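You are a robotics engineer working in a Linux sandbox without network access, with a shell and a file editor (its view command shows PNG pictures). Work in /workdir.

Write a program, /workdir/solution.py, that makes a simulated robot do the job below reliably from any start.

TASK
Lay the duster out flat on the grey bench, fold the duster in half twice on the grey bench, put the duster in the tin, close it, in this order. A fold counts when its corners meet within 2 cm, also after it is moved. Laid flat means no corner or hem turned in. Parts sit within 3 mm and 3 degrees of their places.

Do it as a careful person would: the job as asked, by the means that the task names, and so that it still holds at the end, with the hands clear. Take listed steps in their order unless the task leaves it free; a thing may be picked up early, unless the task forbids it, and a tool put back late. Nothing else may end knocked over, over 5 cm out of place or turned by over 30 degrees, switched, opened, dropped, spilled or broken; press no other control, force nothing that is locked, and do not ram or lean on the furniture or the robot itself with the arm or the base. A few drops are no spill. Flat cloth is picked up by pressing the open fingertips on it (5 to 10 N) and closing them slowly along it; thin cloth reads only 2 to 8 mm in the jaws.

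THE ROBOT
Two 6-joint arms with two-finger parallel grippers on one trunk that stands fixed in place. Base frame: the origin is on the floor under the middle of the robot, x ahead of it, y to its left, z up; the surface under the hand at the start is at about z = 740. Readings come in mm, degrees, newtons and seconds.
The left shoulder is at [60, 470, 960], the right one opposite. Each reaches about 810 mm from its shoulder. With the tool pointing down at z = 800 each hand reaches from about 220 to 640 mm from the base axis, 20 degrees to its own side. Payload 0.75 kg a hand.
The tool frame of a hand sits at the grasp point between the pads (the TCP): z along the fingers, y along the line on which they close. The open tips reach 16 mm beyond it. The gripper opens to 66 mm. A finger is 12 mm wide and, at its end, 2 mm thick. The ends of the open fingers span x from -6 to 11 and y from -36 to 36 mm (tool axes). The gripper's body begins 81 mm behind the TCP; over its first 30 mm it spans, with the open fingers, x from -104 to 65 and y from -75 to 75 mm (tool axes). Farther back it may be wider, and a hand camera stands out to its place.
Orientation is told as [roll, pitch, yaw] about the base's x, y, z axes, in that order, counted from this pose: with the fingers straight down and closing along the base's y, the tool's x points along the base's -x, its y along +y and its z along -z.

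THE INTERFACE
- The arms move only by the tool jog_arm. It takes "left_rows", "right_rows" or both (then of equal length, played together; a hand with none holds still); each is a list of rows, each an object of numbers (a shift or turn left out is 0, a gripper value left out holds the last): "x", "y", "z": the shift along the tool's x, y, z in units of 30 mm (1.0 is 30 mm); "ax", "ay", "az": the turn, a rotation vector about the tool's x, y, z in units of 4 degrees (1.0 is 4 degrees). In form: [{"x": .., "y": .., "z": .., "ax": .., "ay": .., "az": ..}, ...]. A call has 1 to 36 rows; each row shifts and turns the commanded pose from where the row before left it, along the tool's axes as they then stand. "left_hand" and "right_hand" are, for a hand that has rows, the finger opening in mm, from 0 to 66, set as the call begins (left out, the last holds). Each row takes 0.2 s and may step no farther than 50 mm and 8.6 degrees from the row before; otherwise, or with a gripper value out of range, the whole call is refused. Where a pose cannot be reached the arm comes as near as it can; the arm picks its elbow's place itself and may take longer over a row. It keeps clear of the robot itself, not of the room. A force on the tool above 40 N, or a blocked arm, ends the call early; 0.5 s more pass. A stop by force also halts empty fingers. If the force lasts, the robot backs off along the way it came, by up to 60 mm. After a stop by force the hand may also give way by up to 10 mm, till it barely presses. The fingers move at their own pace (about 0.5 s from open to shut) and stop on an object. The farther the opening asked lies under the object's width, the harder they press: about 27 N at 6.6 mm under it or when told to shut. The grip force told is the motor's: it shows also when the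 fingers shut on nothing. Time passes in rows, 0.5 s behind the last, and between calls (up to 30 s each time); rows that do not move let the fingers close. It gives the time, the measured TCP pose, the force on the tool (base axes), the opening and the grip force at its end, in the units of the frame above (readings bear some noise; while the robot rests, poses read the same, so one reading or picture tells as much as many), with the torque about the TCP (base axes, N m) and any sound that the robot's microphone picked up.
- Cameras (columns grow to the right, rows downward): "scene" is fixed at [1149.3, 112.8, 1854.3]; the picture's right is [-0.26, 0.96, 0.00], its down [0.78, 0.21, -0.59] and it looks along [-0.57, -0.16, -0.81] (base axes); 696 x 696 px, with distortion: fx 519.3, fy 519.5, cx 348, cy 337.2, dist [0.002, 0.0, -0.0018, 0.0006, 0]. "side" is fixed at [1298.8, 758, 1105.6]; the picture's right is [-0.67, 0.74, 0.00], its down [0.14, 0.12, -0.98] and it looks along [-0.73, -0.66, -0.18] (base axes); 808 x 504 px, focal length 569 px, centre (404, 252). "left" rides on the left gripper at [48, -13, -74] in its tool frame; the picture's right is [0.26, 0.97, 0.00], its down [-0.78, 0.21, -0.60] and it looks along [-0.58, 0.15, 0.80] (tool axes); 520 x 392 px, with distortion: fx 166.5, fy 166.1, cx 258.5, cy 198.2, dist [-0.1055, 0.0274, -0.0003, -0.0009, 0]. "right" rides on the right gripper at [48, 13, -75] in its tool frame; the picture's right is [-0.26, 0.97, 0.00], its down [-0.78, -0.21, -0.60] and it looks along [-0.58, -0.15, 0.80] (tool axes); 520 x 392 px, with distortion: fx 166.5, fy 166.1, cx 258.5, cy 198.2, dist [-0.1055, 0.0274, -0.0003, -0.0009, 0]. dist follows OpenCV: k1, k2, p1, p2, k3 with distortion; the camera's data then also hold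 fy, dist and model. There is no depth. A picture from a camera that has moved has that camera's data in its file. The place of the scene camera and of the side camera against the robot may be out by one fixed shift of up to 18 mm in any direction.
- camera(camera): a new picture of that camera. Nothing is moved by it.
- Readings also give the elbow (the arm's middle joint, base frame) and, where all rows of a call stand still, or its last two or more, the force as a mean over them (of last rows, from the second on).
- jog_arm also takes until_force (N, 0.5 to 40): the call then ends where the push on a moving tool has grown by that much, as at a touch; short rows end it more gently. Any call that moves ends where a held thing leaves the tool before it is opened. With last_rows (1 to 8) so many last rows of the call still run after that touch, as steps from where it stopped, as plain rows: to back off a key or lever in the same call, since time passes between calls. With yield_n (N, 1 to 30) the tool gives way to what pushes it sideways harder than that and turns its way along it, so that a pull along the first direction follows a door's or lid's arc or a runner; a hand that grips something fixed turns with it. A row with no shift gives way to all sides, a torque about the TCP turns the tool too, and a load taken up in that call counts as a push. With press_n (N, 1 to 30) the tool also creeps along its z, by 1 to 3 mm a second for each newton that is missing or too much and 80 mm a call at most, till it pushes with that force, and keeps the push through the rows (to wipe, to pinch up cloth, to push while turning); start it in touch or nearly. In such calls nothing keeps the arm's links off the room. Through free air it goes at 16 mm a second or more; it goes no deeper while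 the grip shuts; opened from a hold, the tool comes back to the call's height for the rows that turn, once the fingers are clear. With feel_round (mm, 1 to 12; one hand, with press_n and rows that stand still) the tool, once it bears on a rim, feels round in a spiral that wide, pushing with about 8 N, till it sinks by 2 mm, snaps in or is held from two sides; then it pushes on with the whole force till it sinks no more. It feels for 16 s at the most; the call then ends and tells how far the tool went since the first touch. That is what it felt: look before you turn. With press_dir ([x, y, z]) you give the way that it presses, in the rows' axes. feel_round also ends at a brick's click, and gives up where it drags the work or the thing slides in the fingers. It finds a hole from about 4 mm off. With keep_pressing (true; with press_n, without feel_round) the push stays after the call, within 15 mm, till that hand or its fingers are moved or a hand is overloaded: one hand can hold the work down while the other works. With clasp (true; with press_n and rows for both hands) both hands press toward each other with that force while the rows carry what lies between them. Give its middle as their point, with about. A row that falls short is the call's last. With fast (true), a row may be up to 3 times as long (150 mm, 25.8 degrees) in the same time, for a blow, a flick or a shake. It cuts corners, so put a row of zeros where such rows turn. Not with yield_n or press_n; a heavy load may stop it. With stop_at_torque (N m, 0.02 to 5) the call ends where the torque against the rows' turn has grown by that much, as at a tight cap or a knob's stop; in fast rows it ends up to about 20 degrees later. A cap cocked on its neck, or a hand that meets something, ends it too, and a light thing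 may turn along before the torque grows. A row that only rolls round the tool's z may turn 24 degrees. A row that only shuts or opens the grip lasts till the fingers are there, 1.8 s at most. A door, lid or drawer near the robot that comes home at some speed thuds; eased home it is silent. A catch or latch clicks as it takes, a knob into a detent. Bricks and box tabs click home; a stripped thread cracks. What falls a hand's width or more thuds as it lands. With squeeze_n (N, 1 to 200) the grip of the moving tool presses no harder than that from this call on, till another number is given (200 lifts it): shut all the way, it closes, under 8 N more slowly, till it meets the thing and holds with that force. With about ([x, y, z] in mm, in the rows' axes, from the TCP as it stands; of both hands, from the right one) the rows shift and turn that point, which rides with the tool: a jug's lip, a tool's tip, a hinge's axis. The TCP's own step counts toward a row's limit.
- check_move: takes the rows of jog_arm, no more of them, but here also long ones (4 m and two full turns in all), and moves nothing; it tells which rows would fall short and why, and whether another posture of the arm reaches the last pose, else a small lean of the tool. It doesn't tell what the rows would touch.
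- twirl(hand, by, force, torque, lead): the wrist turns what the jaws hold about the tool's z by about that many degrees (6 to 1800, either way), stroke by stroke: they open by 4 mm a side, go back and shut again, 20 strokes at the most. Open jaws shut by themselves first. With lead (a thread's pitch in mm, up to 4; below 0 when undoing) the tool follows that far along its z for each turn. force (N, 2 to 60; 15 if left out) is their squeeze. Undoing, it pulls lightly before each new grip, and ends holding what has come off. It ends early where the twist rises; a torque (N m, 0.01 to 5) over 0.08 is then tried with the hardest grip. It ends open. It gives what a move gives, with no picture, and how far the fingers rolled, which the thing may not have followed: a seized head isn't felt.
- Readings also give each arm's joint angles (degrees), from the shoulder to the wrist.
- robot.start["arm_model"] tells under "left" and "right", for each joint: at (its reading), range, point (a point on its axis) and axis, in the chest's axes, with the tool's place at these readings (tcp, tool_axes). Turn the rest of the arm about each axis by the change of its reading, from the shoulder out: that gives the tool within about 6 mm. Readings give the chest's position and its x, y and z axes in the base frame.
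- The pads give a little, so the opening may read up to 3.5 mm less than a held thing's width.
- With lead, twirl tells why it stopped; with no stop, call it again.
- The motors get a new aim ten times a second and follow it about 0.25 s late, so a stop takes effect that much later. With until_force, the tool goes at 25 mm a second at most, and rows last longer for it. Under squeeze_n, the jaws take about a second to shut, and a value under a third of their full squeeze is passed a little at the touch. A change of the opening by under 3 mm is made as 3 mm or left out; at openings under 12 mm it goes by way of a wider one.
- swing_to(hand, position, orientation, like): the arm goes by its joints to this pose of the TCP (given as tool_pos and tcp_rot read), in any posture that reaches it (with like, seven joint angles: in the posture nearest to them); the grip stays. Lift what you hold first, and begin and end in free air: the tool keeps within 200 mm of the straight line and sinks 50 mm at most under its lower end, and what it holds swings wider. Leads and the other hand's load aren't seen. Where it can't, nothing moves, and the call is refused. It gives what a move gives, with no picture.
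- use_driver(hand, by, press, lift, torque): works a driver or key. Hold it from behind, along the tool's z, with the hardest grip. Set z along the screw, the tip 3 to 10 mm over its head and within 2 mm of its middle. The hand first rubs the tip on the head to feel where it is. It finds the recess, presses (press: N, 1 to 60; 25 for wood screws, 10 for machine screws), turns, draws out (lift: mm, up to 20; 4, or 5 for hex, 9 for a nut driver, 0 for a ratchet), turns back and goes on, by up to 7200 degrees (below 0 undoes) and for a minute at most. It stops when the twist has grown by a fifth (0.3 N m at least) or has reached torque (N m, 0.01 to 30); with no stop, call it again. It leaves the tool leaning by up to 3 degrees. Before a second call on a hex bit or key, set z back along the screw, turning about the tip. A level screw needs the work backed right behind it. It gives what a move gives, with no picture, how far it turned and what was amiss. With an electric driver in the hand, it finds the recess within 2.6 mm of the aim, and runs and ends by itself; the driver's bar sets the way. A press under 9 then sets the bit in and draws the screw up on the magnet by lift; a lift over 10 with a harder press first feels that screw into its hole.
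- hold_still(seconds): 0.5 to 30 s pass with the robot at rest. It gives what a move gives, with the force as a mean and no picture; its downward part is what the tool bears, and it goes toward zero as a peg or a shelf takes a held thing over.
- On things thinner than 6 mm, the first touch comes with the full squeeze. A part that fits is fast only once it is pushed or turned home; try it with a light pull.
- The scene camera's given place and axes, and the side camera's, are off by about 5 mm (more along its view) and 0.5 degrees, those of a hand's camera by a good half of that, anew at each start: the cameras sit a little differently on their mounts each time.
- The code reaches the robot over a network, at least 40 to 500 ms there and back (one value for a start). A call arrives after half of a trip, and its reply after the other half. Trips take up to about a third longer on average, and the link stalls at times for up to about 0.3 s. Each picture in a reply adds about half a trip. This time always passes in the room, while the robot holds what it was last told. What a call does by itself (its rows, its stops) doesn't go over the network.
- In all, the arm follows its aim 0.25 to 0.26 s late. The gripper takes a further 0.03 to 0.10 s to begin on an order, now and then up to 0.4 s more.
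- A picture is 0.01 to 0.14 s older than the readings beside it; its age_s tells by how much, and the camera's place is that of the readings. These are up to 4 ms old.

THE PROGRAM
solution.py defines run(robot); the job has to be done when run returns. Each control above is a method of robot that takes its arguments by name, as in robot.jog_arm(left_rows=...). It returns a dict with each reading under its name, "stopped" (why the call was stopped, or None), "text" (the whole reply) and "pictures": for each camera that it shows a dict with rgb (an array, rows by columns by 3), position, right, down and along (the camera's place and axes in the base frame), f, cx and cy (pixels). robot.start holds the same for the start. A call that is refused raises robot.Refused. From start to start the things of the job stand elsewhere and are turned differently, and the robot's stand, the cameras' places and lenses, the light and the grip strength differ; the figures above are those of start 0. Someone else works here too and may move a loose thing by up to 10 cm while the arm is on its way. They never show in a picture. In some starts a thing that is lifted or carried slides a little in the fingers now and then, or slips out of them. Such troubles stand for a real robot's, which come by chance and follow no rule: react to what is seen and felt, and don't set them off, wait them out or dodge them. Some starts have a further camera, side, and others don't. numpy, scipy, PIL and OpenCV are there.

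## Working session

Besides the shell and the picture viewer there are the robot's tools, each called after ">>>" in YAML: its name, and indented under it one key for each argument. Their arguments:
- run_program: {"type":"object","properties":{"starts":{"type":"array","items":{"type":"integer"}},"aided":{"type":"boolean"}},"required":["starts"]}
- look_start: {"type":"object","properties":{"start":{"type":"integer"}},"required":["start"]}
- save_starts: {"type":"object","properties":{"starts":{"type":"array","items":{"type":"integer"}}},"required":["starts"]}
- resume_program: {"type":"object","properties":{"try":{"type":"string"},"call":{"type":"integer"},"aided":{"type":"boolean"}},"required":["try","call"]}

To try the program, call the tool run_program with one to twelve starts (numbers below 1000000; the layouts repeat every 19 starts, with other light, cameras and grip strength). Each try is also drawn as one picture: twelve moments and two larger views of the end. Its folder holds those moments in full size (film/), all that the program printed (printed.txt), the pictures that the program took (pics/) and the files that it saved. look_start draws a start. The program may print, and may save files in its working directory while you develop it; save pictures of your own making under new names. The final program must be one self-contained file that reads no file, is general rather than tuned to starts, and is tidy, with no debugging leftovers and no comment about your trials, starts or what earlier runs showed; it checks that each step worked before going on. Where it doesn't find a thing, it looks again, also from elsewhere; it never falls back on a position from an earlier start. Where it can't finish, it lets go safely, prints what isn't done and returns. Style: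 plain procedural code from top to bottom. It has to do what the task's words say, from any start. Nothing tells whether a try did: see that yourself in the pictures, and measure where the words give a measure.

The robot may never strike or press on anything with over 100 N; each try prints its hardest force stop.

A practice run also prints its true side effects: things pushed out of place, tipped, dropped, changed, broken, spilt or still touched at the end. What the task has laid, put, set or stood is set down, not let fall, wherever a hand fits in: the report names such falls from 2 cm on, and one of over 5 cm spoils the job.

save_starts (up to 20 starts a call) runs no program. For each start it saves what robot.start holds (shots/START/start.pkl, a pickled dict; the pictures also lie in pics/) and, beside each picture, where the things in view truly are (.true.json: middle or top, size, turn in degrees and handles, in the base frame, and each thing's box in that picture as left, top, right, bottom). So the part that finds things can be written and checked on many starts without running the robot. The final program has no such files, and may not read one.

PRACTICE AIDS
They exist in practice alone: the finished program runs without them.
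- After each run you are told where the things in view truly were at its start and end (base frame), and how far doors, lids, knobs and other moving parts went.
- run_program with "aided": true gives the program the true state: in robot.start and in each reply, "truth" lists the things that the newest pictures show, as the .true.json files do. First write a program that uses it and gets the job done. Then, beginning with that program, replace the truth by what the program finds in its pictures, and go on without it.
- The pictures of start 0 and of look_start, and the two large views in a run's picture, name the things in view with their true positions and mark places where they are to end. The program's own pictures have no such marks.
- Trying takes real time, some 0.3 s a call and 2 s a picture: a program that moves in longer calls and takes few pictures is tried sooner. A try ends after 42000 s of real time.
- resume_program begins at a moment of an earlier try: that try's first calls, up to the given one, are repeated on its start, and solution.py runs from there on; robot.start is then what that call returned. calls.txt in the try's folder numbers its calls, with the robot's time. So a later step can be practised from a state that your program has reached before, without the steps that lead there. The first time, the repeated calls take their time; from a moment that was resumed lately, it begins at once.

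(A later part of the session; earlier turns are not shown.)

```bash
cd /workdir; cat src/d_cloth.py src/f_flatten.py
```

```text
# ---------------------------------------------------------------- seeing the duster

CORNER_WEIGHTS = (-0.087, -0.29, 5.4, 0.019, -1.39, -5.6)


def cloth_mask(plan, dimmest):
    """Where the plan shows the duster, out to the middle of its blurred edge, at no less than a share of its usual brightness."""
    sure = is_purple(plan)
    if not sure.any():
        return sure
    tint = plan[..., 0] + plan[..., 2] - 2 * plan[..., 1]
    edge = (cv2.dilate(sure.astype(np.uint8), np.ones((11, 11))) > 0) & (plan[..., 0] > plan[..., 1])
    return (sure | edge & (tint > 0.42 * np.median(tint[sure]))) & (plan[..., 2] > dimmest * np.median(plan[sure, 2]))


def footprint(view, low, high, height=1.5, dimmest=0.0):
    """The duster's outline as points 1 mm apart, anticlockwise, and for each how bright it is just outside:
    about 1 on bare bench, less in the shadow of a raised fold, and dark where the robot hides the hem."""
    plan = plan_view(view, low, high, height, 1.0)
    mask = cv2.morphologyEx(cloth_mask(plan, dimmest).astype(np.uint8), cv2.MORPH_CLOSE, np.ones((7, 7)))
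    mask = cv2.morphologyEx(mask, cv2.MORPH_OPEN, np.ones((3, 3)))
    contours = cv2.findContours(mask, cv2.RETR_EXTERNAL, cv2.CHAIN_APPROX_NONE)[0]
    if not contours or max(map(cv2.contourArea, contours)) < 400:
        return None, None
    points = gaussian_filter1d(low + max(contours, key=cv2.contourArea)[:, 0, ::-1], 1.0, axis=0, mode="wrap")
    run = np.r_[0, np.cumsum(np.linalg.norm(np.diff(points, axis=0), axis=1))]
    outline = np.stack([np.interp(np.arange(0, run[-1], 1.0), run, points[:, k]) for k in (0, 1)], -1)
    outward = unit(np.roll(outline, 4, 0) - np.roll(outline, -4, 0))[:, ::-1] * [-1, 1]
    beside = np.array([outline + gap * outward - low for gap in (3.0, 6.0)])
    return outline, sample(plan.max(-1), beside[..., ::-1]).min(0)


def line_through(points):
    """Middle, direction (first to last) and scatter of a row of points."""
    middle = points.mean(0)
    direction = np.linalg.svd(points - middle, full_matrices=False)[2][0]
    direction = direction * np.sign(direction @ (points[-1] - points[0]))
    return middle, direction, float(np.std((points - middle) @ across(direction)))


def crossing(first, second):
    """Where two lines meet."""
    (p, u, _), (q, v, _) = first, second
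    return p + u * ((q - p) @ across(v)) / (u @ across(v) + 1e-9)


def find_corners(outline, light, eye):
    """The outline's pointed places, best first. Merit is the log of the odds that one is a corner of the duster and
    no fold's tip: it is sharp, casts no shadow, lies far out and does not rise away from the eye."""
    count, corners = len(outline), []
    back, ahead = unit(np.roll(outline, 14, 0) - outline), unit(np.roll(outline, -14, 0) - outline)
    bend = wrap(np.degrees(np.arctan2(ahead[:, 1], ahead[:, 0]) - np.arctan2(-back[:, 1], -back[:, 0])))
    for i in np.flatnonzero(bend > 35):
        around = np.arange(i - 12, i + 13) % count
        if bend[i] < bend[around].max():
            continue
        lines = []
        for way in (1, -1):
            points, run = outline[(i + way * np.arange(5, 55)) % count], 14
            while run < 50 and line_through(points[:run + 6])[2] < 0.45 + 0.004 * run:
                run += 6
            lines.append(line_through(points[:run]))
        u, v = lines[0][1], lines[1][1]
        angle = wrap(heading(v) - heading(u))
        if not 20 < angle < 140:
            continue
        place = crossing(*lines)
        blunt = float(np.linalg.norm(outline - place, axis=1).min())
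        place, inward = place if blunt < 5 else outline[i], unit(u + v)
        cues = [max(0.0, angle - 90), min(blunt, 10.0), light[around].min(),
                norm(place - outline.mean(0)), inward @ unit(eye[:2] - place), 1.0]
        merit = float(np.dot(cues, CORNER_WEIGHTS))
        corners.append(SimpleNamespace(place=place, inward=inward, angle=angle, index=i, merit=merit))
    return sorted(corners, key=lambda corner: -corner.merit)


def area_of(outline):
    return cv2.contourArea(outline.astype(np.float32))


def tips_of(outline):
    """The four points of the outline that span the largest quadrilateral, anticlockwise."""
    hull = cv2.convexHull(outline.astype(np.float32))[:, 0].astype(float)
    hull = hull[np.argsort([heading(point - hull.mean(0)) for point in hull])]
    best = 0.0, None
    for i, first in enumerate(hull):
        for j in range(i + 2, len(hull)):
            sides = (hull - first) @ across(hull[j] - first)
            if np.ptp(sides) > best[0]:
                best = np.ptp(sides), [i, sides.argmin(), j, sides.argmax()]
    return hull[best[1]]


def sharpened(outline, tip):
    """Where the hems beside this tip of the outline would meet if its corner lay flat."""
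    index = np.linalg.norm(outline - tip, axis=1).argmin()
    place = crossing(*(line_through(outline[(index + way * np.arange(30, 70)) % len(outline)]) for way in (1, -1)))
    return place if norm(place - tip) < 27 and norm(place - outline.mean(0)) > norm(tip - outline.mean(0)) else tip


def square_through(tips):
    """(x, y, yaw) of the square that fits four points best; its corners are in the points' order."""
    middle = tips.mean(0)
    spokes = sum(complex(*(tip - middle)) * (-1j) ** k for k, tip in enumerate(tips))
    return np.r_[middle, math.degrees(np.angle(spokes)) - 45.0]


def fit_box(points, box):
    """Fits a rectangle (x, y, yaw, length along yaw, width) to outline points."""
    first, box = np.array(box, float), np.array(box, float)
    for reach in (30.0, 20.0, 12.0, 8.0, 5.0):
        normal, pull = 0.01 * np.eye(5), 0.01 * (first - box)
        for k in range(4):
            out = toward(box[2] + 90 * k)
            depth, along = (points - box[:2]) @ out - box[3 + k % 2] / 2, (points - box[:2]) @ across(out)
            near = (abs(depth) < reach) & (abs(along) < box[4 - k % 2] / 2 - 8)
            rows = np.tile(np.r_[out, 0.0, 0.5 * (k % 2 == 0), 0.5 * (k % 2)], (near.sum(), 1))
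            rows[:, 2] = -np.radians(along[near])
            weights = 1 / (1 + (3 * depth[near] / reach) ** 2)
            normal += rows.T @ (rows * weights[:, None])
            pull += rows.T @ (weights * depth[near])
        box += np.linalg.solve(normal, pull)
    return box


def box_round(outline, yaw=0.0):
    """The rectangle that fits the outline, counted from the side nearest to yaw, and how far the two stray apart."""
    middle, size, angle = cv2.minAreaRect(outline.astype(np.float32))
    quarters = round((yaw - angle) / 90)
    box = fit_box(outline, np.r_[middle, angle + 90 * quarters, size[::-1] if quarters % 2 else size])
    axes = np.array([toward(box[2]), toward(box[2] + 90)])
    local = (outline - box[:2]) @ axes.T
    corners = box[3:] / 2 * np.array([(1, 1), (1, -1), (-1, 1), (-1, -1)])
    blunt = np.linalg.norm(local[:, None] - corners, axis=2).min(0)
    return box, float(max(blunt.max(), abs((abs(local) - box[3:] / 2).max(1)).max()))


def is_sized(box, length, width, within):
    return abs(box[3] - length) < within and abs(box[4] - width) < within


def see_box(view, box, least=0.6):
    """The duster's rectangle as a hand's own camera shows it, or None where too little of its outline lies on one."""
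    reach = max(box[3:]) * 0.75 + 110
    outline, light = footprint(view, box[:2] - reach, box[:2] + reach)
    if outline is None or (light > 0.45).sum() < 100:
        return None
    found = fit_box(outline[light > 0.45], box)
    local = (outline[light > 0.45] - found[:2]) @ np.array([toward(found[2]), toward(found[2] + 90)]).T
    on_rim = np.mean(abs((abs(local) - found[3:] / 2).max(1)) < 8)
    note("box", view.name, found, found[:2] - box[:2], f"{on_rim:.2f}", quiet=True)
    return found if on_rim > least and norm(found[:2] - box[:2]) < 30 else None


def see_duster():
    """Parks the hands and gives the duster's outline and its corners. Takes note if the tin or the lid has been moved."""
    park()
    for view in survey():
        if view.name == "scene":
            notice("tin", view)
            notice("lid", view)
        outline, light = footprint(view, *bench_limits(-30.0))
        if outline is not None:
            park()
            witness(outline)
            return outline, find_corners(outline, light, view.place)
    raise Trouble("the duster is not to be seen")


# ---------------------------------------------------------------- laying the duster flat

PLEAT = 46.0                            # how far from the held hem the pleat is raised
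FLAT_WITHIN = 12.0                      # a corner or hem that is turned in takes more than this off the square
SWOOP = ((0.0, 235.0), (0.0, 188.0), (0.55, 152.0), (0.82, 92.0), (0.93, 64.0), (1.0, 36.0), (0.94, 3.0))  # share of the way, height


def free_middle(y):
    """The y nearest to this one at which the open duster has room between the tin and the lid."""
    right = square_corners(S.things["tin"], TIN_HALF)[:, 1].max()
    left = square_corners(S.things["lid"], LID_HALF)[:, 1].min()
    spare = max(0.0, (left - right - DUSTER) / 2 - 50)
    return float(np.clip(y, (left + right) / 2 - spare, (left + right) / 2 + spare))


def hold_choices(hand, corner, way, body):
    """Ways to pinch a corner whose hem runs to the other hand (way 1: anticlockwise), such that the hand can then
    turn the cloth's body toward the heading body. A flap stays outside the jaws, by which the pleat is later drawn out."""
    angle, choices = float(np.clip(corner.angle, 40.0, 100.0)), []
    side_hem = heading(corner.inward) + way * angle / 2
    swing = wrap(body - side_hem)
    for skew in (0.0, angle / 4, angle / 2):
        closing = side_hem - way * skew
        on_hem = corner.place + toward(side_hem - way * angle) * (13.0 - skew / 6) / toward(angle)[1]
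        place = on_hem + toward(closing) * PLEAT
        choices += [SimpleNamespace(cost=cost + skew / 50 + abs(swing) / 150, corner=corner, yaw=yaw + swing,
                                    pose=(above(place, 0.0), grip_axes(yaw, lean)))
                    for cost, yaw, lean in pinch_choices(hand, place, closing) if -165 < SIDE[hand] * (yaw + swing) < 100]
    return sorted(choices, key=lambda choice: choice.cost)


def pair_worth(first, second, between_them):
    """What it is worth to lift the duster by two corners with so much outline between them:
    most where they are likely to share a hem, and more the farther apart they lie."""
    apart, real = norm(second.place - first.place), expit([first.merit, second.merit])
    share_hem = expit(0.8 * np.log(real).sum() - 0.06 * max(0.0, between_them - DUSTER - 5)
                      - 0.16 * max(0.0, apart - DUSTER) + 0.014 * apart - 1.7)
    return 6.0 * share_hem + real.sum() + min(apart, 280.0) / 80


def choose_pair(outline, corners):
    """The best two corners that both hands can pinch: (heading of the cloth's body, a hold for each hand), or None."""
    pairs, known = [], {}
    for first, second in itertools.permutations(corners, 2):
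        between_them = (second.index - first.index) % len(outline)
        if norm(second.place - first.place) > 90 and between_them < 0.55 * len(outline):
            for hands, body in ((HANDS, 0.0), (HANDS[::-1], 180.0)):
                slant = abs(wrap(heading(across(second.place - first.place)) - body))
                if slant < 115:
                    pairs.append((slant / 120 - pair_worth(first, second, between_them), body, hands, (first, second)))
    best = np.inf, None
    for cost, body, hands, ends in sorted(pairs, key=lambda pair: pair[0]):
        if cost + 0.3 > best[0]:
            break
        keys = [(hand, corner.index, body) for hand, corner in zip(hands, ends)]
        for key, corner, way in zip(keys, ends, (1, -1)):
            if key not in known:
                known[key] = hold_choices(key[0], corner, way, body)
        for a, b in itertools.product(known[keys[0]], known[keys[1]]):
            total = cost + (a.cost + b.cost) / 2
            if total < best[0] and min(hand_gap(shifted(a.pose, rise * UP), b.pose) for rise in (-25, 0, 25)) > 16:
                best = total, (body, dict(zip(hands, (a, b))))
    return best[1]


def pinch_corners(grips):
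    """Looks at the corners from just above and pinches them. Tells whether both hands hold cloth."""
    move({hand: shifted(grip.pose, 110 * UP) for hand, grip in grips.items()}, 40.0, {hand: OPEN for hand in grips})
    poses = {}
    for hand, grip in grips.items():
        place = see_corner(look(hand), grip.corner)
        if place is None:
            note("corner gone", hand)
            return False
        poses[hand] = shifted(grip.pose, np.r_[place - grip.corner.place, 0.0])
    return hand_gap(*poses.values()) > 6 and pinch(poses, within=6.0)


def lay_paths(way, y, apart, yaws):
    """For each hand the poses with which hanging cloth is trailed down along x, as far as the arms allow; or None."""
    edge = max(bench_limits()[0][0], 220.0)
    for short in (0.0, 15.0, 30.0, 50.0, 75.0, 105.0):
        first, last = (230.0 + short / 3, 465.0 - short / 2) if way > 0 else (edge + 305.0 - short, edge + 85.0 - short / 3)
        paths = hanging_paths([(first + share * (last - first), height) for share, height in SWOOP], y, apart, yaws)
        if paths is not None:
            return paths
    return None


def unpinch(way):
    """Lets go of the pleats, sets the front fingertips on the flap and draws it on till the pleats are out."""
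    still(HANDS, 2, {hand: 30.0 for hand in HANDS})
    glance(*HANDS)
    poses = {}
    for hand in HANDS:
        place, axes = aim_of(hand)
        ahead = unit(axes[:, 1] * [1, 1, 0]) * np.sign(way * axes[0, 1])
        dip = 7.0 + math.degrees(math.asin(axes[2, 1])) * np.sign(way * axes[0, 1])
        poses[hand] = turned((above(pose_of(hand)[0] - 22.0 * ahead - [0.0, 18.0 * SIDE[hand], 0.0], 6.0), axes), np.cross(UP, ahead) * dip)
    move({hand: [within_reach(hand, shifted(pose, rise * UP)) for rise in (10.0, 10.0, 0.0)] for hand, pose in poses.items()},
         6.0, {hand: OPEN for hand in HANDS}, touching=True)
    still(HANDS, 4, **pressing(HANDS, 4.0))
    glance(*HANDS)
    move({hand: within_reach(hand, shifted(aim_of(hand), [way * 52.0, SIDE[hand] * 5.0, 0.0])) for hand in HANDS}, 9.0,
         touching=True, **pressing(HANDS, 4.0))
    move({hand: raised(hand, 60.0) for hand in HANDS}, 15.0)


def spread(body, grips):
    """With a corner in each hand: lifts the duster, draws its hem taut and lays it down, trailing behind the hands.
    They set off so quickly that the lower hem lands pointing back. Tells whether it could."""
    way, y, yaws = -toward(body)[0], free_middle(0.0), {hand: grips[hand].yaw for hand in HANDS}
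    apart = norm((pose_of("left")[0] - pose_of("right")[0])[:2])
    hang = hanging_paths([(370.0 - 70.0 * way, 245.0)], y, apart, yaws)
    if hang is None:
        note("no hang", yaws, apart)
        return False
    move({hand: [raised(hand, 90.0)] + hang[hand] for hand in HANDS}, 24.0)
    paths = lay_paths(way, y, stretch(330.0), yaws)
    if paths is None:
        note("no path", yaws, apart)
        return False
    move({hand: path[:2] + path[1:2] * 3 for hand, path in paths.items()}, 16.0)
    note("lay", paths["left"][0][0][0], paths["left"][-1][0][0], *tell_heights())
    move({hand: path[2:-1] for hand, path in paths.items()}, 140.0, fast=True)
    glance("side")
    move({hand: path[-1] for hand, path in paths.items()}, 9.0)
    unpinch(way)
    return True


def touch_pose(hand, places):
    """Tool axes with which the shut fingertips reach all these places on the bench."""
    out = heading(np.mean(places, 0) - S.arm[hand].points[1][:2])
    for lean in (0.0, 12.0, -12.0, 24.0, -24.0, 34.0):
        for yaw in (out, out + 40 * SIDE[hand], out - 40 * SIDE[hand]):
            axes = grip_axes(yaw, lean)
            if all(has_room(hand, (above(place, rise), axes)) for place in places for rise in (0.0, 60.0)):
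                return axes
    return None


def pull_apart(tips, goals, inset):
    """Strokes a fingertip down on each of two opposite corners, from within, and slides the corners to their goals."""
    poses, shifts, ways_up = {}, {}, {}
    for hand, i in zip(HANDS, np.argsort(-tips[:, 1])):
        inward = unit(tips[1 - i] - tips[i])
        place, shifts[hand], ways_up[hand] = tips[i] + inset * inward, np.r_[goals[i] - tips[i], 0.0], np.r_[inward, 1.0]
        axes = touch_pose(hand, [place + 35 * inward, place, place + shifts[hand][:2]])
        if axes is None:
            return False
        poses[hand] = above(place, 0.0), axes
    move({hand: shifted(pose, 35 * ways_up[hand] + 25 * UP) for hand, pose in poses.items()}, 40.0, {hand: 0.0 for hand in HANDS})
    touch_down(poses, 4.0, ways_up=ways_up)
    glance(*HANDS)
    move({hand: shifted(aim_of(hand), shifts[hand]) for hand in HANDS}, 6.0, touching=True, **pressing(HANDS, 4.0))
    move({hand: raised(hand, 60.0) for hand in HANDS}, 15.0)
    return True


def pull_diagonal(outline, turn_number):
    """Draws two opposite corners of the duster out to those of a square. Tells whether the hands could reach any."""
    tips = np.array([sharpened(outline, tip) for tip in tips_of(outline)])
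    square = square_through(tips)
    square += np.clip([np.clip(square[0], 375.0, 440.0) - square[0], free_middle(0.0) - square[1], -wrap(square[2], 90.0)],
                      [-45.0, -15.0, -10.0], [45.0, 15.0, 10.0])
    goals = square_corners(square, DUSTER / 2)
    first = int(np.prod(tips[0] - tips[2]) > 0) ^ turn_number % 2
    note("smooth", norm(tips[0] - tips[2]), norm(tips[1] - tips[3]))
    return any(pull_apart(tips[k::2], goals[k::2], 11.0) for k in (first, 1 - first))


def is_flat(outline, within):
    """Whether the outline is the duster's full square, lying where both hands can fold it."""
    box, stray = box_round(outline)
    return is_sized(box, DUSTER, DUSTER, within) and stray < within and first_fold_holds(box) is not None


def lies_open(outline, corners):
    """Whether the duster is spread so far that drawing its corners apart may flatten it."""
    likely = np.array([corner.place for corner in corners if corner.merit > -1.5]).reshape(-1, 2)
    all_show = all((np.linalg.norm(likely - tip, axis=1) < 15).any() for tip in tips_of(outline))
    return area_of(outline) > (0.57 if all_show else 0.8) * DUSTER**2


def smooth():
    """Looks at the duster and, where it lies open, draws its diagonals out in turn for as long as it gains by that.
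    Gives its outline and corners as last seen."""
    outline, corners = see_duster()
    areas, gaining = [area_of(outline)], lies_open(outline, corners)
    while gaining and not is_flat(outline, min(6.5 + 1.5 * len(areas), FLAT_WITHIN)) and pull_diagonal(outline, len(areas)):
        outline, corners = see_duster()
        areas.append(area_of(outline))
        gaining = len(areas) < 3 or len(areas) < 8 and max(areas[-2:]) > 1.02 * max(areas[:-2])
    return outline, corners


def inner_places(outline):
    """Points well inside the outline, those farthest from its edge first."""
    points = outline[::12]
    points = np.vstack([points + share * (outline.mean(0) - points) for share in (0.3, 0.6, 1.0)])
    depths = np.array([cv2.pointPolygonTest(outline.astype(np.float32), tuple(map(float, p)), True) for p in points])
    return points[np.argsort(-depths)[:max(1, (depths > 15).sum())]]


def single_hold(outline, corners):
    """A hand and its pose for pinching the duster: at a corner if it can be, else anywhere, also in the tin."""
    spots = [(corner.place + 28 * corner.inward, [heading(corner.inward) + skew for skew in (0, 30, -30)]) for corner in corners]
    spots += [(place, [0.0, 90.0, 45.0, 135.0]) for place in inner_places(outline)]
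    for place, closings in spots:
        hands = HANDS if place[1] > 0 else HANDS[::-1]
        if outside_square(S.things["tin"], TIN_INSIDE - 48, place) == 0:
            for yaw in S.things["tin"][2] + 90.0 * np.arange(4):
                pose = above(place, TIN_FLOOR), grip_axes(yaw)
                if has_room("right", pose, ()) and has_room("right", shifted(pose, 110 * UP), ()):
                    return "right", pose
        for hand in hands:
            choices = [choice for closing in closings for choice in pinch_choices(hand, place, closing)]
            if choices:
                return hand, (above(place, 0.0), grip_axes(*min(choices)[1:]))
    raise Trouble("the duster lies out of reach")


def drag_out(outline, corners):
    """Lifts the duster with one hand till it hangs and trails it down along the middle of the bench."""
    hand, pose = single_hold(outline, corners)
    note("drag", hand, pose[0])
    move({hand: shifted(pose, 100 * UP)}, 40.0, {hand: OPEN})
    if pinch({hand: pose}):
        y, yaw = free_middle(0.0), -50.0 * SIDE[hand]
        path = [within_reach(hand, (above((x, y + SIDE[hand] * side), height), grip_axes(yaw, 20.0)))
                for x, side, height in ((250, -20, 280), (280, -10, 240), (470, 50, 40), (510, 60, 12))]
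        move({hand: [raised(hand, 130.0), raised(hand, 260.0)] + path}, 20.0)
    set_down([hand])


def lay_flat():
    """Works on the duster till it lies as a full square within both hands' reach. Gives its rectangle."""
    doubtful, tail, failures = [], np.zeros(2), 0
    while S.reply["time"] < PATIENCE:
        try:
            outline, corners = smooth()
            if is_flat(outline, FLAT_WITHIN):
                return box_round(outline)[0]
            for corner in corners:
                trailing = 0 < (outline @ tail).max() - corner.place @ tail + 5 < 25 * norm(tail)
                corner.merit += 2.0 * (trailing and area_of(outline) < 0.62 * DUSTER**2)
                corner.merit += S.chance.normal(0.0, 0.3) - sum(norm(corner.place - place) < 50 for place in doubtful)
            corners = sorted(corners, key=lambda corner: -corner.merit)[:7]
            pair = choose_pair(outline, corners) if failures < 3 else None
            if pair is None:
                doubtful, tail, failures = [], np.zeros(2), 0
                drag_out(outline, corners)
                continue
            confess(pair)
            doubtful, failures = doubtful + [hold.corner.place for hold in pair[1].values()] * 2, failures + 1
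            if pinch_corners(pair[1]) and spread(*pair):
                tail, failures = toward(pair[0]), 0
                doubtful = [aim_of(hand)[0][:2] - 40 * tail for hand in HANDS]
                continue
        except OutOfReach as reason:
            note(reason)
        set_down(HANDS)
    raise Trouble("the duster will not lie flat")
```

```bash
cd /workdir; cat src/b_things.py src/h_lid.py src/i_main.py; cat dev/hooks.py dev/full.py dev/build.sh
```

```text
# ---------------------------------------------------------------- finding the bench, the lid and the tin

def square_corners(thing, half):
    a, b = half * toward(thing[2]), half * toward(thing[2] + 90)
    return thing[:2] + np.array([a + b, b - a, -a - b, a - b])


def bench_limits(margin=0.0):
    reach = np.array(BENCH_HALF) - margin
    return S.things["bench"][:2] - reach, S.things["bench"][:2] + reach


def find_bench(view):
    """The bench's (x, y, yaw): the place where grey lies inside its outline and none outside."""
    step, low = 4.0, np.array([0.0, -900.0])
    plan = plan_view(view, low, (1100.0, 900.0), 0.0, step)
    other = is_blue(plan) | (is_dark(plan) & (plan.max(-1) > 0))
    evidence = is_grey(plan, 0.7).astype(np.float32) - other
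    inside = np.full([int(2 * half / step) - 10 for half in BENCH_HALF], 0.03, np.float32)
    shape = np.pad(np.pad(inside, 5, constant_values=1), 5, constant_values=-1)
    match = cv2.matchTemplate(evidence.astype(np.float32), shape, cv2.TM_CCORR)
    best = np.array(np.unravel_index(match.argmax(), match.shape))
    return np.r_[low + step * (best + (np.array(shape.shape) - 1) / 2), 0.0]


def match_polygons(evidence, polygons, step):
    """For each place, the mean evidence inside the polygons (mm round it) less that in a band round them."""
    radius = int(190 / step)
    mask = np.zeros((2 * radius + 1,) * 2, np.uint8)
    for polygon in polygons:
        cv2.fillPoly(mask, [np.round((polygon[:, ::-1] / step + radius) * 16).astype(np.int32)], 1, shift=4)
    band = cv2.dilate(mask, np.ones((7, 7), np.uint8)) - mask
    shape = (mask / mask.sum() - band / band.sum()).astype(np.float32)
    return cv2.matchTemplate(np.pad(evidence.astype(np.float32), radius), shape, cv2.TM_CCORR)


def best_square(match_at, low, step):
    """Score and (x, y, yaw) of the best match over all turns of a square."""
    best = -np.inf, None
    for yaw in np.arange(-45.0, 45.0, 3.0):
        match = match_at(yaw)
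        if match.max() > best[0]:
            best = match.max(), np.r_[low + step * np.array(np.unravel_index(match.argmax(), match.shape)), yaw]
    return best


def find_lid(view, height=LID_TOP):
    low, high = bench_limits(5.0)
    blue = is_blue(plan_view(view, low, high, height, 3.0))
    score, lid = best_square(
        lambda yaw: match_polygons(blue, [square_corners(np.array([0, 0, yaw]), LID_HALF)], 3.0), low, 3.0)
    return lid if score > 0.5 else None


def find_tin(view):
    """Looks for the tin's sharp rim and its four walls, which are darker than the bench."""
    low, high = bench_limits(5.0)
    plan = plan_view(view, low, high, TIN_HEIGHT, 3.0)
    light = plan.mean(-1)
    other = cv2.dilate((is_blue(plan) | is_purple(plan) | (plan.max(-1) < 0.27)).astype(np.uint8), np.ones((3, 3)))
    shade = np.clip(1 - light / cv2.dilate(cv2.blur(light, (3, 3)), np.ones((25, 25))).clip(0.5), 0, 0.5)
    sharp = np.clip(cv2.morphologyEx(light, cv2.MORPH_GRADIENT, np.ones((3, 3))), 0, 0.25)
    shade, sharp = np.where(other, 0.05, shade), np.where(other, 0.03, sharp)
    score, tin = 0.0, (low + high) / 2
    for _ in range(2):
        lean = (view.place[:2] - tin[:2]) * TIN_HEIGHT / (view.place[2] - BENCH_Z)

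        def match_at(yaw):
            rim = square_corners(np.array([0, 0, yaw]), TIN_INSIDE + 2)
            edges = [rim[[i - 1, i]] for i in range(4)]
            walls = [np.vstack([edge, edge[::-1] + lean]) for edge in edges]
            return match_polygons(shade, walls, 3.0) + 2 * match_polygons(sharp, edges, 3.0)

        score, tin = best_square(match_at, low, 3.0)
    return tin if score > 0.15 else None


def outline_points(name, thing, view, lift=0.0):
    """Points on the thing's straight edges as the view sees them, and their outward directions."""
    halves = {"bench": BENCH_HALF, "lid": (LID_HALF,) * 2, "tin": (TIN_INSIDE,) * 2}[name]
    points, normals = [], []
    for k in range(4):
        out, length = toward(thing[2] + 90 * k), halves[(k + 1) % 2] - 13
        middle = thing[:2] + halves[k % 2] * out
        facing = (view.place[:2] - middle) @ out / (view.place[2] - BENCH_Z - lift)
        if facing > {"bench": np.inf, "lid": 0.3, "tin": -0.2}[name]:
            continue
        height = {"bench": 0.0, "lid": LID_TOP - LID_PLATE * (facing > 0), "tin": TIN_HEIGHT}[name] + lift
        for along in np.linspace(-length, length, 40 if name == "bench" else 20):
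            points.append(above(middle + along * across(out), height))
            normals.append(np.r_[out, 0.0])
    points, normals = np.reshape(points, (-1, 3)), np.reshape(normals, (-1, 3))
    return points, np.cross(UP, normals), normals


def finger_points(view):
    """Points on the outline of the open fingertips, with the edges' and the outward directions."""
    points, tangents, normals = [], [], []
    for side in (1.0, -1.0):
        for start, end, out in FINGER_EDGES:
            start, end, out = (np.array(v) * [1, side, 1] for v in (start, end, out))
            for share in np.linspace(0, 1, 6):
                points.append(start + share * (end - start))
                tangents.append(unit(end - start))
                normals.append(out)
    return view.tcp + np.array(points) @ view.tool.T, np.array(tangents) @ view.tool.T, np.array(normals) @ view.tool.T


def edge_misses(view, name, points, tangents, normals, reach):
    """Seeks each edge point within reach pixels. Gives the points found, by how many pixels
    the model lies outside them, and how that changes as a point moves."""
    if not len(points):
        return points, np.zeros(0), points
    at = project(view, points)
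    along = unit(project(view, points + tangents) - at)
    out = along[:, ::-1] * [1, -1]
    out *= np.sign(((project(view, points + normals) - at) * out).sum(1))[:, None]
    gap = 5 if view.name == "scene" or name == "finger" else 7
    steps = np.arange(-2 * reach - gap, 2 * reach + gap + 1) / 2
    line = at[:, None] + steps[None, :, None] * out[:, None]
    profile = sum(sample(view.image, line + side * along[:, None]) for side in (-1.0, 0.0, 1.0)) / 3
    slope = 2 * gaussian_filter1d(profile[..., 0], 1.5, axis=1, order=1)[:, gap:-gap]
    inner, outer = profile[:, :-2 * gap], profile[:, 2 * gap:]
    if name == "bench":
        slope, fits = -slope, is_grey(inner) & is_blue(outer)
        if view.name == "scene":
            fits |= is_grey(inner) & (outer.min(-1) < 0.45) & (normals[:, :1] > -0.5)
    elif name == "lid":
        fits = is_blue(inner) & is_grey(outer, 0.45)
    elif name == "tin":
        fits = is_grey(outer) & (inner.min(-1) > 0.24) & (inner.max(-1) < 1.35 * inner.min(-1))
    else:
        fits = is_dark(inner) & (outer.min(-1) > 0.55)
    rows = np.arange(len(points))
    best = np.clip((slope * fits).argmax(1), 1, slope.shape[1] - 2)
    before, peak, after = slope[rows, best - 1], slope[rows, best], slope[rows, best + 1]
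    found = fits[rows, best] & (peak > 0.03) & (peak >= before) & (peak >= after)
    found &= unit(points - view.place) @ view.axes[:, 2] > 0.45
    misses = -(steps[gap:-gap][best] + 0.25 * (before - after) / np.minimum(before - 2 * peak + after, -1e-6))
    rates = np.stack([((project(view, points + 0.1 * e) - at) * out).sum(1) * 10 for e in np.eye(3)], 1)
    return points[found], misses[found], rates[found]


def thing_rates(thing, points, rates):
    """How edge misses change with the thing's x, y and yaw."""
    return np.c_[rates[:, :2], np.radians(np.cross(points - above(thing, 0), rates)[:, 2])]


def fit_thing(name, thing, view, lift=0.0, loose=False):
    """Refines a thing's (x, y, yaw) on its edges; if loose, its height and slant too. Gives it with the number of
    edge points that agree and with how much higher than told its four corners are."""
    x = np.r_[thing, 0.0, 0.0, 0.0]
    firmness = np.array([0.01, 0.01, 0.05] + [0.02 if loose else 1e6] * 3)
    for reach in (12, 12, 8, 5, 3, 2):
        points, tangents, normals = outline_points(name, x[:3], view, lift)
        points[:, 2] += x[3] + (points[:, :2] - x[:2]) @ x[4:] / LID_HALF
        points, misses, rates = edge_misses(view, name, points, tangents, normals, reach)
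        rows = np.c_[thing_rates(x, points, rates), rates[:, 2], rates[:, 2:] * (points[:, :2] - x[:2]) / LID_HALF]
        weights = 1 / (1 + (misses / max(0.6, reach / 3)) ** 2)
        x -= np.linalg.solve(np.diag(firmness) + rows.T @ (rows * weights[:, None]), rows.T @ (weights * misses))
    return x[:3], int((abs(misses) < 1.2).sum()), x[3] + (square_corners(x, LID_HALF) - x[:2]) @ x[4:] / LID_HALF


def adjust(views):
    """Fits the arms' joint offsets, all cameras' places and the three things to the edges in the views.
    Gives for each camera the share of its edge points that agree."""
    spreads = {"scene": [14, 14, 14, 0.5, 0.5, 0.5]}
    spreads.update({(view.name, name): [0.2] for view in views for name in list(S.things) + ["finger"]})
    spreads.update({name: [60, 60, 10] for name in S.things})
    spreads.update({hand: [0.7, 0.8, 1.0, 2.5, 2.5, 3, 2.5, 2.5, 3, 0.3, 0.3, 0.3] for hand in HANDS})
    spreads.update({i: [0.07, 0.1, 0.1, 0.25, 0.2, 0.15] for i in range(len(views))})
    ends = np.cumsum([len(s) for s in spreads.values()])
    part = {key: slice(end - len(spreads[key]), end) for key, end in zip(spreads, ends)}
    firmness = 1 / np.concatenate(list(spreads.values())) ** 2
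    first, x = {name: thing.copy() for name, thing in S.things.items()}, np.zeros(ends[-1])
    for reach in (30, 30, 24, 18, 12, 8, 6, 4, 3, 3, 2, 2, 0):
        S.scene_error = x[part["scene"]].copy()
        for hand in HANDS:
            S.arm[hand].offset, S.arm[hand].mount_error = np.split(x[part[hand]].copy(), 2)
        S.things = {name: first[name] + x[part[name]] for name in first}
        normal, pull, agree = np.diag(firmness), -firmness * x, {}
        for i, view in enumerate(views):
            place_camera(view, x[part[i]])
            on_hand = view.name in HANDS
            for name in list(S.things) + ["finger"] * on_hand:
                model = finger_points(view) if name == "finger" else outline_points(name, S.things[name], view)
                span = max(3, reach if on_hand else reach // 4)
                points, misses, rates = edge_misses(view, name, *model, min(span, 10) if name == "finger" else span)
                if len(points) < 5:
                    continue
                rows = np.zeros((len(points), len(x)))
                camera = -np.c_[rates, np.radians(np.cross(points - view.place, rates))]
                blur = part[view.name, name].start
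                rows[:, blur], misses = 1.0, misses + x[blur]
                if on_hand:
                    rows[:, part[view.name]][:, 6:] = np.c_[camera[:, :3] @ view.tool, camera[:, 3:] @ view.tool]
                else:
                    rows[:, part["scene"]] = camera
                if name != "finger":
                    rows[:, part[name]] = thing_rates(S.things[name], points, rates)
                    agree.setdefault(view.name, []).extend(abs(misses) < 1.0)
                    if on_hand:
                        rows[:, part[view.name]][:, :6] = rows[:, part[i]] = camera @ view.rates
                weights = 1 / (1 + (misses / max(0.5, span / 3)) ** 2)
                normal += rows.T @ (rows * weights[:, None])
                pull -= rows.T @ (weights * misses)
        x += np.linalg.solve(normal, pull)
    return {name: (float(np.mean(good)), len(good)) for name, good in agree.items()}


# ---------------------------------------------------------------- the lid

KNOB_HOLD = 14.0                        # the fingertips' height over the lid's underside when they hold its knob
SEATED = 39.5                           # how much higher the lid lies on the tin than on the bench


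def holds_knob(hand):
    return 20 < S.arm[hand].gap < 36


def knob_hold(hand, goal, lift, goal_lift):
    """A pose on the lid's knob from which the hand can carry the lid to the goal, and by how much it is then turned."""
    lid, choices = S.things["lid"], []
    for lean in (0.0, 10.0, 20.0, 30.0):
        for yaw in lid[2] + 90.0 * np.arange(4):
            pose = above(lid, KNOB_HOLD + lift), grip_axes(yaw, lean)
            for spin in wrap(goal[2] - lid[2], 90.0) + np.array([0.0, 90.0, -90.0]):
                end = shifted(carried(pose, lid, np.r_[goal[:2], lid[2] + spin]), (goal_lift - lift) * UP)
                if all(has_room(hand, shifted(p, rise * UP), ()) for p in (pose, end) for rise in (0.0, 75.0)):
                    awkward = abs(wrap(yaw + 25 * SIDE[hand])) + abs(wrap(yaw + spin + 25 * SIDE[hand]))
                    choices.append((awkward + abs(spin), pose, spin))
        if choices:
            return min(choices, key=lambda choice: choice[0])[1:]
    return None


def pick_lid(hand, goal, lift=0.0, goal_lift=0.0):
    """Grips the lid's knob. Gives the hand's pose, the lid's (x, y, yaw) and its turn on the way to the goal, or None."""
    for rise in (75.0, 45.0):
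        hold = knob_hold(hand, goal, lift, goal_lift)
        if hold is None:
            return None
        clear = raised(hand, max(0.0, hold[0][0][2] + rise - aim_of(hand)[0][2]))
        move({hand: [clear, shifted(hold[0], rise * UP)]}, 40.0, {hand: OPEN})
    hold = knob_hold(hand, goal, lift, goal_lift) if see_closely(hand, "lid", lift) else None
    if hold is None or move({hand: [shifted(hold[0], 28 * UP), hold[0]]}, 10.0):
        return None
    settle({hand: hold[0]}, 1.5, 2)
    still([hand], 2, {hand: 0.0})
    if not holds_knob(hand):
        return None
    pose, lid = pose_of(hand), S.things["lid"]
    closing = unit(pose[1][:2, 1])
    lid[:2] += closing * ((pose[0][:2] - lid[:2]) @ closing)
    centred = lid.copy()
    seen = see_closely(hand, "lid", lift)
    note("knob", seen, S.things["lid"] - centred, gauge()[0], quiet=True)
    return pose, S.things["lid"].copy(), hold[1]


def move_lid(hand, goal, lift=0.0):
    """Carries the lid to a place on the bench. Tells whether it then lies there."""
    hold = pick_lid(hand, goal, lift)
    if hold:
        pose, lid, spin = hold
        end = shifted(carried(pose, lid, np.r_[goal[:2], lid[2] + spin]), -lift * UP)
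        move({hand: [shifted(pose, 18 * UP), shifted(end, (lift + 18) * UP), shifted(end, 6 * UP)]}, 25.0)
        move({hand: shifted(end, -1.5 * UP)}, 3.0)
    let_go([hand])
    park()
    locate("lid")
    note("lid moved", bool(hold), S.things["lid"][:2] - goal[:2])
    return norm((S.things["lid"] - goal)[:2]) < 25


def clear_lid():
    """Sets the lid aside, to the left, if it lies where the duster is to be spread."""
    for _ in range(5):
        if square_corners(S.things["lid"], LID_HALF)[:, 1].min() > 295:
            return
        x, y = np.clip(S.things["lid"][0], 300.0, 450.0), min(425.0, bench_limits(95.0)[1][1])
        move_lid("left", np.array([x, y, 0.0]))
    raise Trouble("the lid could not be set aside")


def passing_place():
    """A place beside the tin where both hands reach the lid."""
    return np.array([340.0, max(10.0, square_corners(S.things["tin"], TIN_HALF)[:, 1].max() + 140), S.things["tin"][2]])


def height_seen(name, place, pose, lift=0.0):
    """How much higher than told the thing's corners are, as the right hand's camera shows them from this pose."""
    move({"right": pose}, 30.0, {"right": OPEN})
    thing, agree, heights = fit_thing(name, place, look("right"), lift, loose=True)
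    note("height", name, thing - place, agree, heights)
    return heights if agree >= 16 else None


def put_lid_on():
    """Measures the tin from where the hand will let go of the lid, then fetches the lid and sets it on.
    Gives whether it is seated, or None if it never got to the tin."""
    hand = "right"
    hold = knob_hold(hand, S.things["tin"], 0.0, SEATED)
    if hold is None:
        return None
    end = shifted(carried(hold[0], S.things["lid"], np.r_[S.things["tin"][:2], S.things["lid"][2] + hold[1]]), SEATED * UP)
    lookout = shifted(end, 75 * UP)
    rim = height_seen("tin", S.things["tin"], lookout)
    move({hand: shifted(end, 45 * UP)}, 20.0)
    if rim is None or not see_closely(hand, "tin"):
        return None
    move({hand: end}, 10.0)
    see_closely(hand, "tin")
    hold = pick_lid(hand, S.things["tin"], 0.0, SEATED)
    tin = S.things["tin"]
    found, agree, _ = fit_thing("tin", tin, look("scene"))
    note("tin again", found - tin, agree)
    if not hold or agree < 8 or norm((found - tin)[:2]) > 9:
        let_go([hand])
        return None
    pose, lid, spin = hold
    S.things["lid"] = np.r_[tin[:2], lid[2] + spin + wrap(tin[2] - lid[2] - spin, 90.0)]
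    end = shifted(carried(pose, lid, S.things["lid"]), SEATED * UP)
    move({hand: [shifted(pose, (SEATED + 24) * UP), shifted(end, 24 * UP), shifted(end, 12 * UP)]}, 25.0)
    settle({hand: shifted(end, 12 * UP)}, 0.8, 3)
    move({hand: shifted(end, 1 * UP)}, 3.0, touching=True)
    still([hand], 5, **pressing([hand], 4.0))
    note("down", pose_of(hand)[0] - end[0], S.arm[hand].gap)
    still([hand], 2, {hand: OPEN})
    move({hand: raised(hand, 45.0)}, 20.0)
    top = height_seen("lid", S.things["lid"], lookout, SEATED)
    note("free", lid_on_tin())
    return top is not None and top.mean() - rim.mean() < 2.5 and np.ptp(top - rim) < 5.0


def close_tin():
    """Passes the lid from the left hand to the right and sets it on the tin, again if it does not sit."""
    for _ in range(8):
        park()
        locate("lid")
        locate("tin")
        mark("lid")
        if S.things["lid"][1] > passing_place()[1] + 40 or knob_hold("right", S.things["tin"], 0.0, SEATED) is None:
            move_lid("left", passing_place())
            continue
        seated = put_lid_on()
        if seated:
            return
        if seated is not None:
            park()
            locate("lid", SEATED)
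            move_lid("right", passing_place(), SEATED + 3)
    raise Trouble("the lid does not sit on the tin")


# ---------------------------------------------------------------- the job

def pack_duster():
    """Lays the duster flat, folds it twice and puts it in the tin; begins again where a step has gone wrong."""
    while S.reply["time"] < PATIENCE:
        park()
        locate("tin")
        locate("lid")
        clear_lid()
        square = lay_flat()
        mark("flat")
        try:
            strip = fold_once(square)
            mark("strip")
            packet = None if strip is None else fold_again(strip)
            mark("packet")
            if packet is not None and put_in_tin(packet):
                return
        except OutOfReach as reason:
            note(reason)
        set_down(HANDS)
    raise Trouble("the duster is not folded and in the tin")


def run(robot):
    begin(robot)
    left_to_do = "lay the duster flat, fold it twice, put it in the tin, close the tin"
    try:
        if not calibrate():
            park()
            calibrate()
        mark("cal")
        pack_duster()
        left_to_do = "close the tin"
        close_tin()
        park()
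    except (Trouble, robot.Refused) as reason:
        print(f"Stopped: {reason}. Not done: {left_to_do}.")
        set_down(HANDS)


# ================================================================ development hooks
import pickle, copy, traceback, base64, zlib, time as _time
np.set_printoptions(precision=1, suppress=True, linewidth=250)
LOG = []
class Spy:
    def __init__(self, robot):
        self.robot, self.start, self.Refused = robot, robot.start, robot.Refused
        self.n = CALL0
        self.truth = {t['name']: t for t in robot.start.get('truth') or []}
    def __getattr__(self, name):
        def call(**kw):
            if getattr(S, 'reply', {}).get('time', 0) > LIMIT: raise SystemError('time limit')
            r = getattr(self.robot, name)(**kw); self.n += 1
            self.truth.update({t['name']: t for t in r.get('truth') or []})
            e = {k: v for k, v in r.items() if k not in ('pictures',)}
            e['pictures'] = {c: {k: v for k, v in p.items() if k != 'rgb'} for c, p in (r.get('pictures') or {}).items()}
            LOG.append(('call', self.n, name, kw, e))
            return r
        return call
CALL0 = 0
VERBOSE = True
LIMIT = 1e9
def state():
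    return copy.deepcopy({k: v for k, v in vars(S).items() if k not in ('robot', 'reply', 'views', 'scene')})
def mark(tag):
    LOG.append(('mark', S.robot.n, tag, state(), copy.deepcopy(S.robot.truth)))
def say(*a):
    line = ' '.join([f'[{S.robot.n} {S.reply["time"]:.0f}s]'] + [f'{x:.1f}' if isinstance(x, float) else str(x) for x in a]); LOG.append(('say', S.robot.n, line))
    if VERBOSE: print(line)
def true_corners():
    return np.array(S.robot.truth['duster']['own_corners'])
def dev_run(robot, body):
    t0 = _time.time(); spy = Spy(robot)
    try:
        body(spy)
    except Exception:
        print(traceback.format_exc()[-500:] if 'time limit' not in traceback.format_exc()[-40:] else 'time limit')
    finally:
        try: mark('end')
        except Exception: pass
        pickle.dump(LOG, open('log.pkl', 'wb')); print('wall', round(_time.time() - t0))
def restore(robot, blob):
    vars(S).update(pickle.loads(zlib.decompress(base64.b64decode(blob)))); S.robot = robot; S.reply = robot.start
def gauge():
    T = S.robot.truth; d = lambda n, k: np.r_[S.things[n][:2] - T[k]['centre'][:2], wrap(S.things[n][2] - T[k]['yaw'], 90)]
    return d('lid', 'blue lid'), d('tin', 'tin')
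def note(*a, quiet=False):
    LOG.append(('note', S.robot.n, tuple(str(x) if isinstance(x, Exception) else x for x in a)))
    if not quiet: say(*a)
def glance(*cams):
    for c in cams:
        try: S.robot.camera(camera=c)
        except S.robot.Refused: pass
def layout(robot):
    T = {t['name']: t for t in robot.start['truth']}
    return int(np.linalg.norm(np.array(TINS) - T['tin']['centre'][:2], axis=1).argmin())
TINS = [[499, -421], [355, -218], [409, -307], [430, -221], [465, -358], [511, -316], [470, -388], [400, -286], [366, -282], [374, -369], [398, -328], [408, -233], [406, -460], [281, -322], [475, -399], [433, -280], [391, -371], [430, -285], [519, -394]]
def lid_on_tin():
    T = S.robot.truth; l, t = T['blue lid'], T['tin']
    return np.r_[np.array(l['centre']) - t['centre'], wrap(l['yaw'] - t['yaw'], 90), l['tilt']]
def rect_of(outline):
    (cx, cy), (w, h), a = cv2.minAreaRect(outline.astype(np.float32)); 
    while abs(a) > 45: a, w, h = a - math.copysign(90, a), h, w
    return np.array([cx, cy]), np.array([w, h]), a
def glance(*cams, quiet=False):
    for c in cams:
        try: S.robot.camera(camera=c)
        except S.robot.Refused: pass
def spread_of():
    C = true_corners(); D = np.linalg.norm(C[:, None] - C[None], axis=2)
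    return np.sort(D[np.triu_indices(4, 1)]).round().astype(int)
def tell_corners(cam=None):
    if cam: glance(cam)
    return (spread_of(),) if 'duster' in S.robot.truth else ()
def witness(outline):
    box, stray = box_round(outline); mark('see'); D = S.robot.truth.get('duster')
    say('SEE', box[3:].round().astype(int), f'stray {stray:.0f} area {cv2.contourArea(outline.astype(np.float32)) / 240**2:.2f}', *((f"| open {D['lies_open']}", spread_of(), f"top {D['top_z'] - 740:.0f}") if D else ()))
def confess(pair):
    if 'duster' in S.robot.truth:
        C = true_corners(); D = {h: np.linalg.norm(C[:, :2] - g.corner.place, axis=1) for h, g in pair[1].items()}
        say('pair', pair[0], *[f'{h[0]} c{d.argmin()}/{d.min():.0f}' for h, d in D.items()])
_gauge, _lid_on_tin = gauge, lid_on_tin
def gauge(): return _gauge() if 'tin' in S.robot.truth else (None, None)
def lid_on_tin(): return _lid_on_tin() if 'tin' in S.robot.truth else None
job = run
def tell_heights():
    glance('side', 'scene')
    return (np.sort(true_corners()[:, 2] - 740).round().astype(int),) if 'duster' in S.robot.truth else ()
VERBOSE = False
LIMIT = 600
def run(robot): dev_run(robot, job)
#!/bin/bash
cd /workdir; cat src/*.py dev/hooks.py "$@" > solution.py; python3 -m py_compile solution.py && rm -rf __pycache__ && echo BUILD OK
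```

```bash
cd /workdir; ls dev runs; cat dev/lib.py; cat dev/strip.py dev/says.py; ls runs/038 | head -20
```

```text
dev:
base0.py
base1.py
blobs.py
brief.sh
build.sh
cache.py
cal.pkl
cal0.py
cal1.py
cal2.pkl
cal2.py
cal2full.pkl
chain.py
chain2.py
close.py
cls.py
cls2.py
data.pkl
data.py
e1.py
e10.py
e2.py
e3.py
e4.py
e5.py
e6.py
e7.py
e8.py
e9.py
ed.py
flats.py
full.py
geo0.py
hangs.py
hooks.py
lays.py
lib.py
mont.py
names.py
pick.py
resume.py
says.py
sees.py
src_032
src_035
src_037
src_old
strip.py
t1.py
t10.py
t11.py
t12.py
t13.py
t14.py
t15.py
t16.py
t17.py
t18.py
t19.py
t2.py
t20.py
t21.py
t22.py
t23.py
t24.py
t3.py
t4.py
t5.py
t6.py
t7.py
t8.py
t9.py
v.py

runs:
002_start0
003_start3
004_start0
004_start14
004_start3
004_start8
005_start1
005_start12
005_start13
005_start16
005_start3
005_start5
005_start6
005_start7
006_start11
006_start13
006_start17
006_start2
006_start3
006_start6
006_start7
006_start8
007_start11
007_start13
007_start17
007_start2
007_start3
007_start6
007_start7
007_start8
008_start0
008_start1
008_start11
008_start12
008_start13
008_start16
008_start17
008_start2
008_start5
008_start6
008_start7
008_start8
009_start17
010_start13
011_start17
012_start13
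013_start17
014_start17
015_start17
016_start13
017_start13
018_start13
019_start13
020_start13
021_start13
022_start13
023_start13
024_start13
025_start13
026_start13
027_start13
028_start13
029_start13
030_start13
031_start13
032_start0
032_start1
032_start10
032_start11
032_start2
032_start3
032_start4
032_start5
032_start6
032_start7
032_start8
032_start9
033_start4
034_start4
035_start0
035_start1
035_start12
035_start13
035_start14
035_start15
035_start16
035_start17
035_start18
035_start3
035_start5
035_start9
036_start0
036_start13
036_start15
036_start16
036_start17
036_start18
036_start3
036_start4
036_start6
036_start7
036_start8
037_start0
037_start1
037_start12
037_start13
037_start15
037_start16
037_start3
037_start4
037_start5
037_start6
037_start8
037_start9
038_start1
038_start10
038_start11
038_start14
038_start17
038_start18
038_start2
038_start4
038_start5
038_start7
038_start8
038_start9
bad
import glob, pickle, json, sys, time
from PIL import Image
for f in sorted(glob.glob('/workdir/src/*.py')): exec(compile(open(f).read(), f, 'exec'))
np.set_printoptions(precision=1, suppress=True, linewidth=200)
def load_start(st):
    s = pickle.load(open(f'/workdir/shots/{st}/start.pkl', 'rb'))
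    S.arm = {h: load_arm(h, s) for h in HANDS}; S.scene_error = np.zeros(6)
    T = {t['name']: t for t in json.load(open(f'/workdir/shots/{st}/pics/000_scene.true.json'))['things']}
    return s, {'bench': np.r_[T['grey bench']['top'][:2], 0.], 'lid': np.r_[T['blue lid']['centre'][:2], T['blue lid']['yaw']], 'tin': np.r_[T['tin']['centre'][:2], T['tin']['yaw']]}
def diff(a, b): return None if a is None else np.r_[a[:2]-b[:2], wrap(a[2]-b[2], 90)]
def u8(im): return (np.clip(im*190, 0, 255)).astype(np.uint8)
def sheet(L, cols, name='m'):
    h = max(i.shape[0] for i in L); w = max(i.shape[1] for i in L); out = np.zeros((h*math.ceil(len(L)/cols), w*cols, 3), np.uint8)
    for k, i in enumerate(L): out[k//cols*h:k//cols*h+i.shape[0], k%cols*w:k%cols*w+i.shape[1]] = i
    Image.fromarray(out).save(f'/workdir/pics/{name}.png')
def load_run(d):
    d = f'/workdir/runs/{d}'; log = pickle.load(open(d + '/log.pkl', 'rb'))
    files = sorted(f for f in glob.glob(d + '/pics/*.png') if not f.split('/')[-1].startswith('000_'))
    k = len(files) - sum(len(e[4]['pictures']) for e in log if e[0] == 'call')
    for e in log:
        if e[0] == 'call':
            for c, p in e[4]['pictures'].items():
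                p['file'] = files[k] if k < len(files) else None; k += 1
    return log
def pic(e):
    c, p = next(iter(e[4]['pictures'].items())); return c, dict(p, rgb=np.array(Image.open(p['file']).convert('RGB')))
def view_of(e): return make_view(*pic(e))
def use(m): vars(S).update(m[3])
def label(im, t, y=14):
    im = np.ascontiguousarray(im); cv2.putText(im, t, (3, y), 0, 0.45, (255, 0, 0), 1); return im
def P(x,h):
    ax=Rotation.from_euler("xyz",x[4][h+"_tcp_rot"],degrees=True).as_matrix()@DOWN_POSE
    return pose_at(h,inverse(S.arm[h],np.array(x[4][h+'_tool_pos']),ax))
def trace(run,a,b,hands=HANDS):
    log=load_run(run); use([e for e in log if e[0]=='mark'][0])
    for e in log:
        if e[0]=='call' and a<=e[1]<=b:
            if e[2]=='camera':
                d=[t for t in e[4].get('truth') or [] if t['name']=='duster']
                print(e[1],'cam',e[3]['camera'],np.array(d[0]['own_corners']).astype(int).tolist() if d else '')
            else:
                print(e[1],f"{e[4]['time']:.0f}s",*[f"{h[0]} {P(e,h)[0]-[0,0,740]} yaw{heading(-P(e,h)[1][:,0]):.0f} z{P(e,h)[1][:2,2]*57} F{e[4][h+'_wrist_force'][2]:.0f} g{e[4][h+'_finger_gap']}" for h in hands], e[4]['stopped'] or '', [l for l in e[4]['text'].split('\n') if ':' not in l or 'row' in l] or '')
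# usage: strip.py cols run first last  -> all pictures taken, cropped round the duster
exec(open('/workdir/dev/lib.py').read())
cols=int(sys.argv[1]); L=[]; W=1400//cols
for spec in sys.argv[2:]:
    run,a,b=spec.split(':')[:3]; only=spec.split(':')[3:]; log=load_run(run); use([e for e in log if e[0]=='mark'][0])
    for e in log:
        if e[0]=='call' and e[2]=='camera' and int(a)<=e[1]<=int(b) and (not only or e[3]['camera'] in only):
            c,p=pic(e); rgb=p['rgb']; m=is_purple(cv2.blur(rgb,(3,3)).astype(np.float32)/180); m=cv2.morphologyEx(m.astype(np.uint8),cv2.MORPH_OPEN,np.ones((3,3)))
            n,lab,stt,cen=cv2.connectedComponentsWithStats(m)
            if c in HANDS or n<2: crop=rgb[40:,30:-30]
            else:
                k=1+stt[1:,4].argmax(); x,y=stt[k,0]+stt[k,2]//2,stt[k,1]+stt[k,3]//2; r=int(max(55,stt[k,2]*0.62,stt[k,3]*0.8)); crop=rgb[max(0,y-r*3//4):y+r*3//4,max(0,x-r):x+r]
            L.append(label(cv2.resize(crop,(W,W*3//4),interpolation=cv2.INTER_CUBIC),f'{run[-7:]} {e[1]} {c}'))
sheet(L,cols)
# usage: says.py run [start ...]
import sys,glob,pickle,re
run=sys.argv[1]; only=sys.argv[2:]
import numpy
for d in sorted(glob.glob(f'/workdir/runs/{run}*'),key=lambda d:int(d.split('start')[-1])):
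    if only and d.split('start')[-1] not in only: continue
    try: log=pickle.load(open(d+'/log.pkl','rb'))
    except Exception as e: print(d,e); continue
    print('==',d.split('/')[-1])
    for e in log:
        if e[0]=='say': print(re.sub(r'\[ ','[',re.sub(' +',' ',e[2])).replace('stray ','s').replace('area ','a').replace('open ','').replace('[',' ',1).replace('s]','s',1))
        if e[0]=='call' and e[4].get('stopped') and 'left the tool' not in e[4]['stopped']: print('  ',e[1],e[4]['stopped'][:90])ls: cannot access 'runs/038': No such file or directory
```

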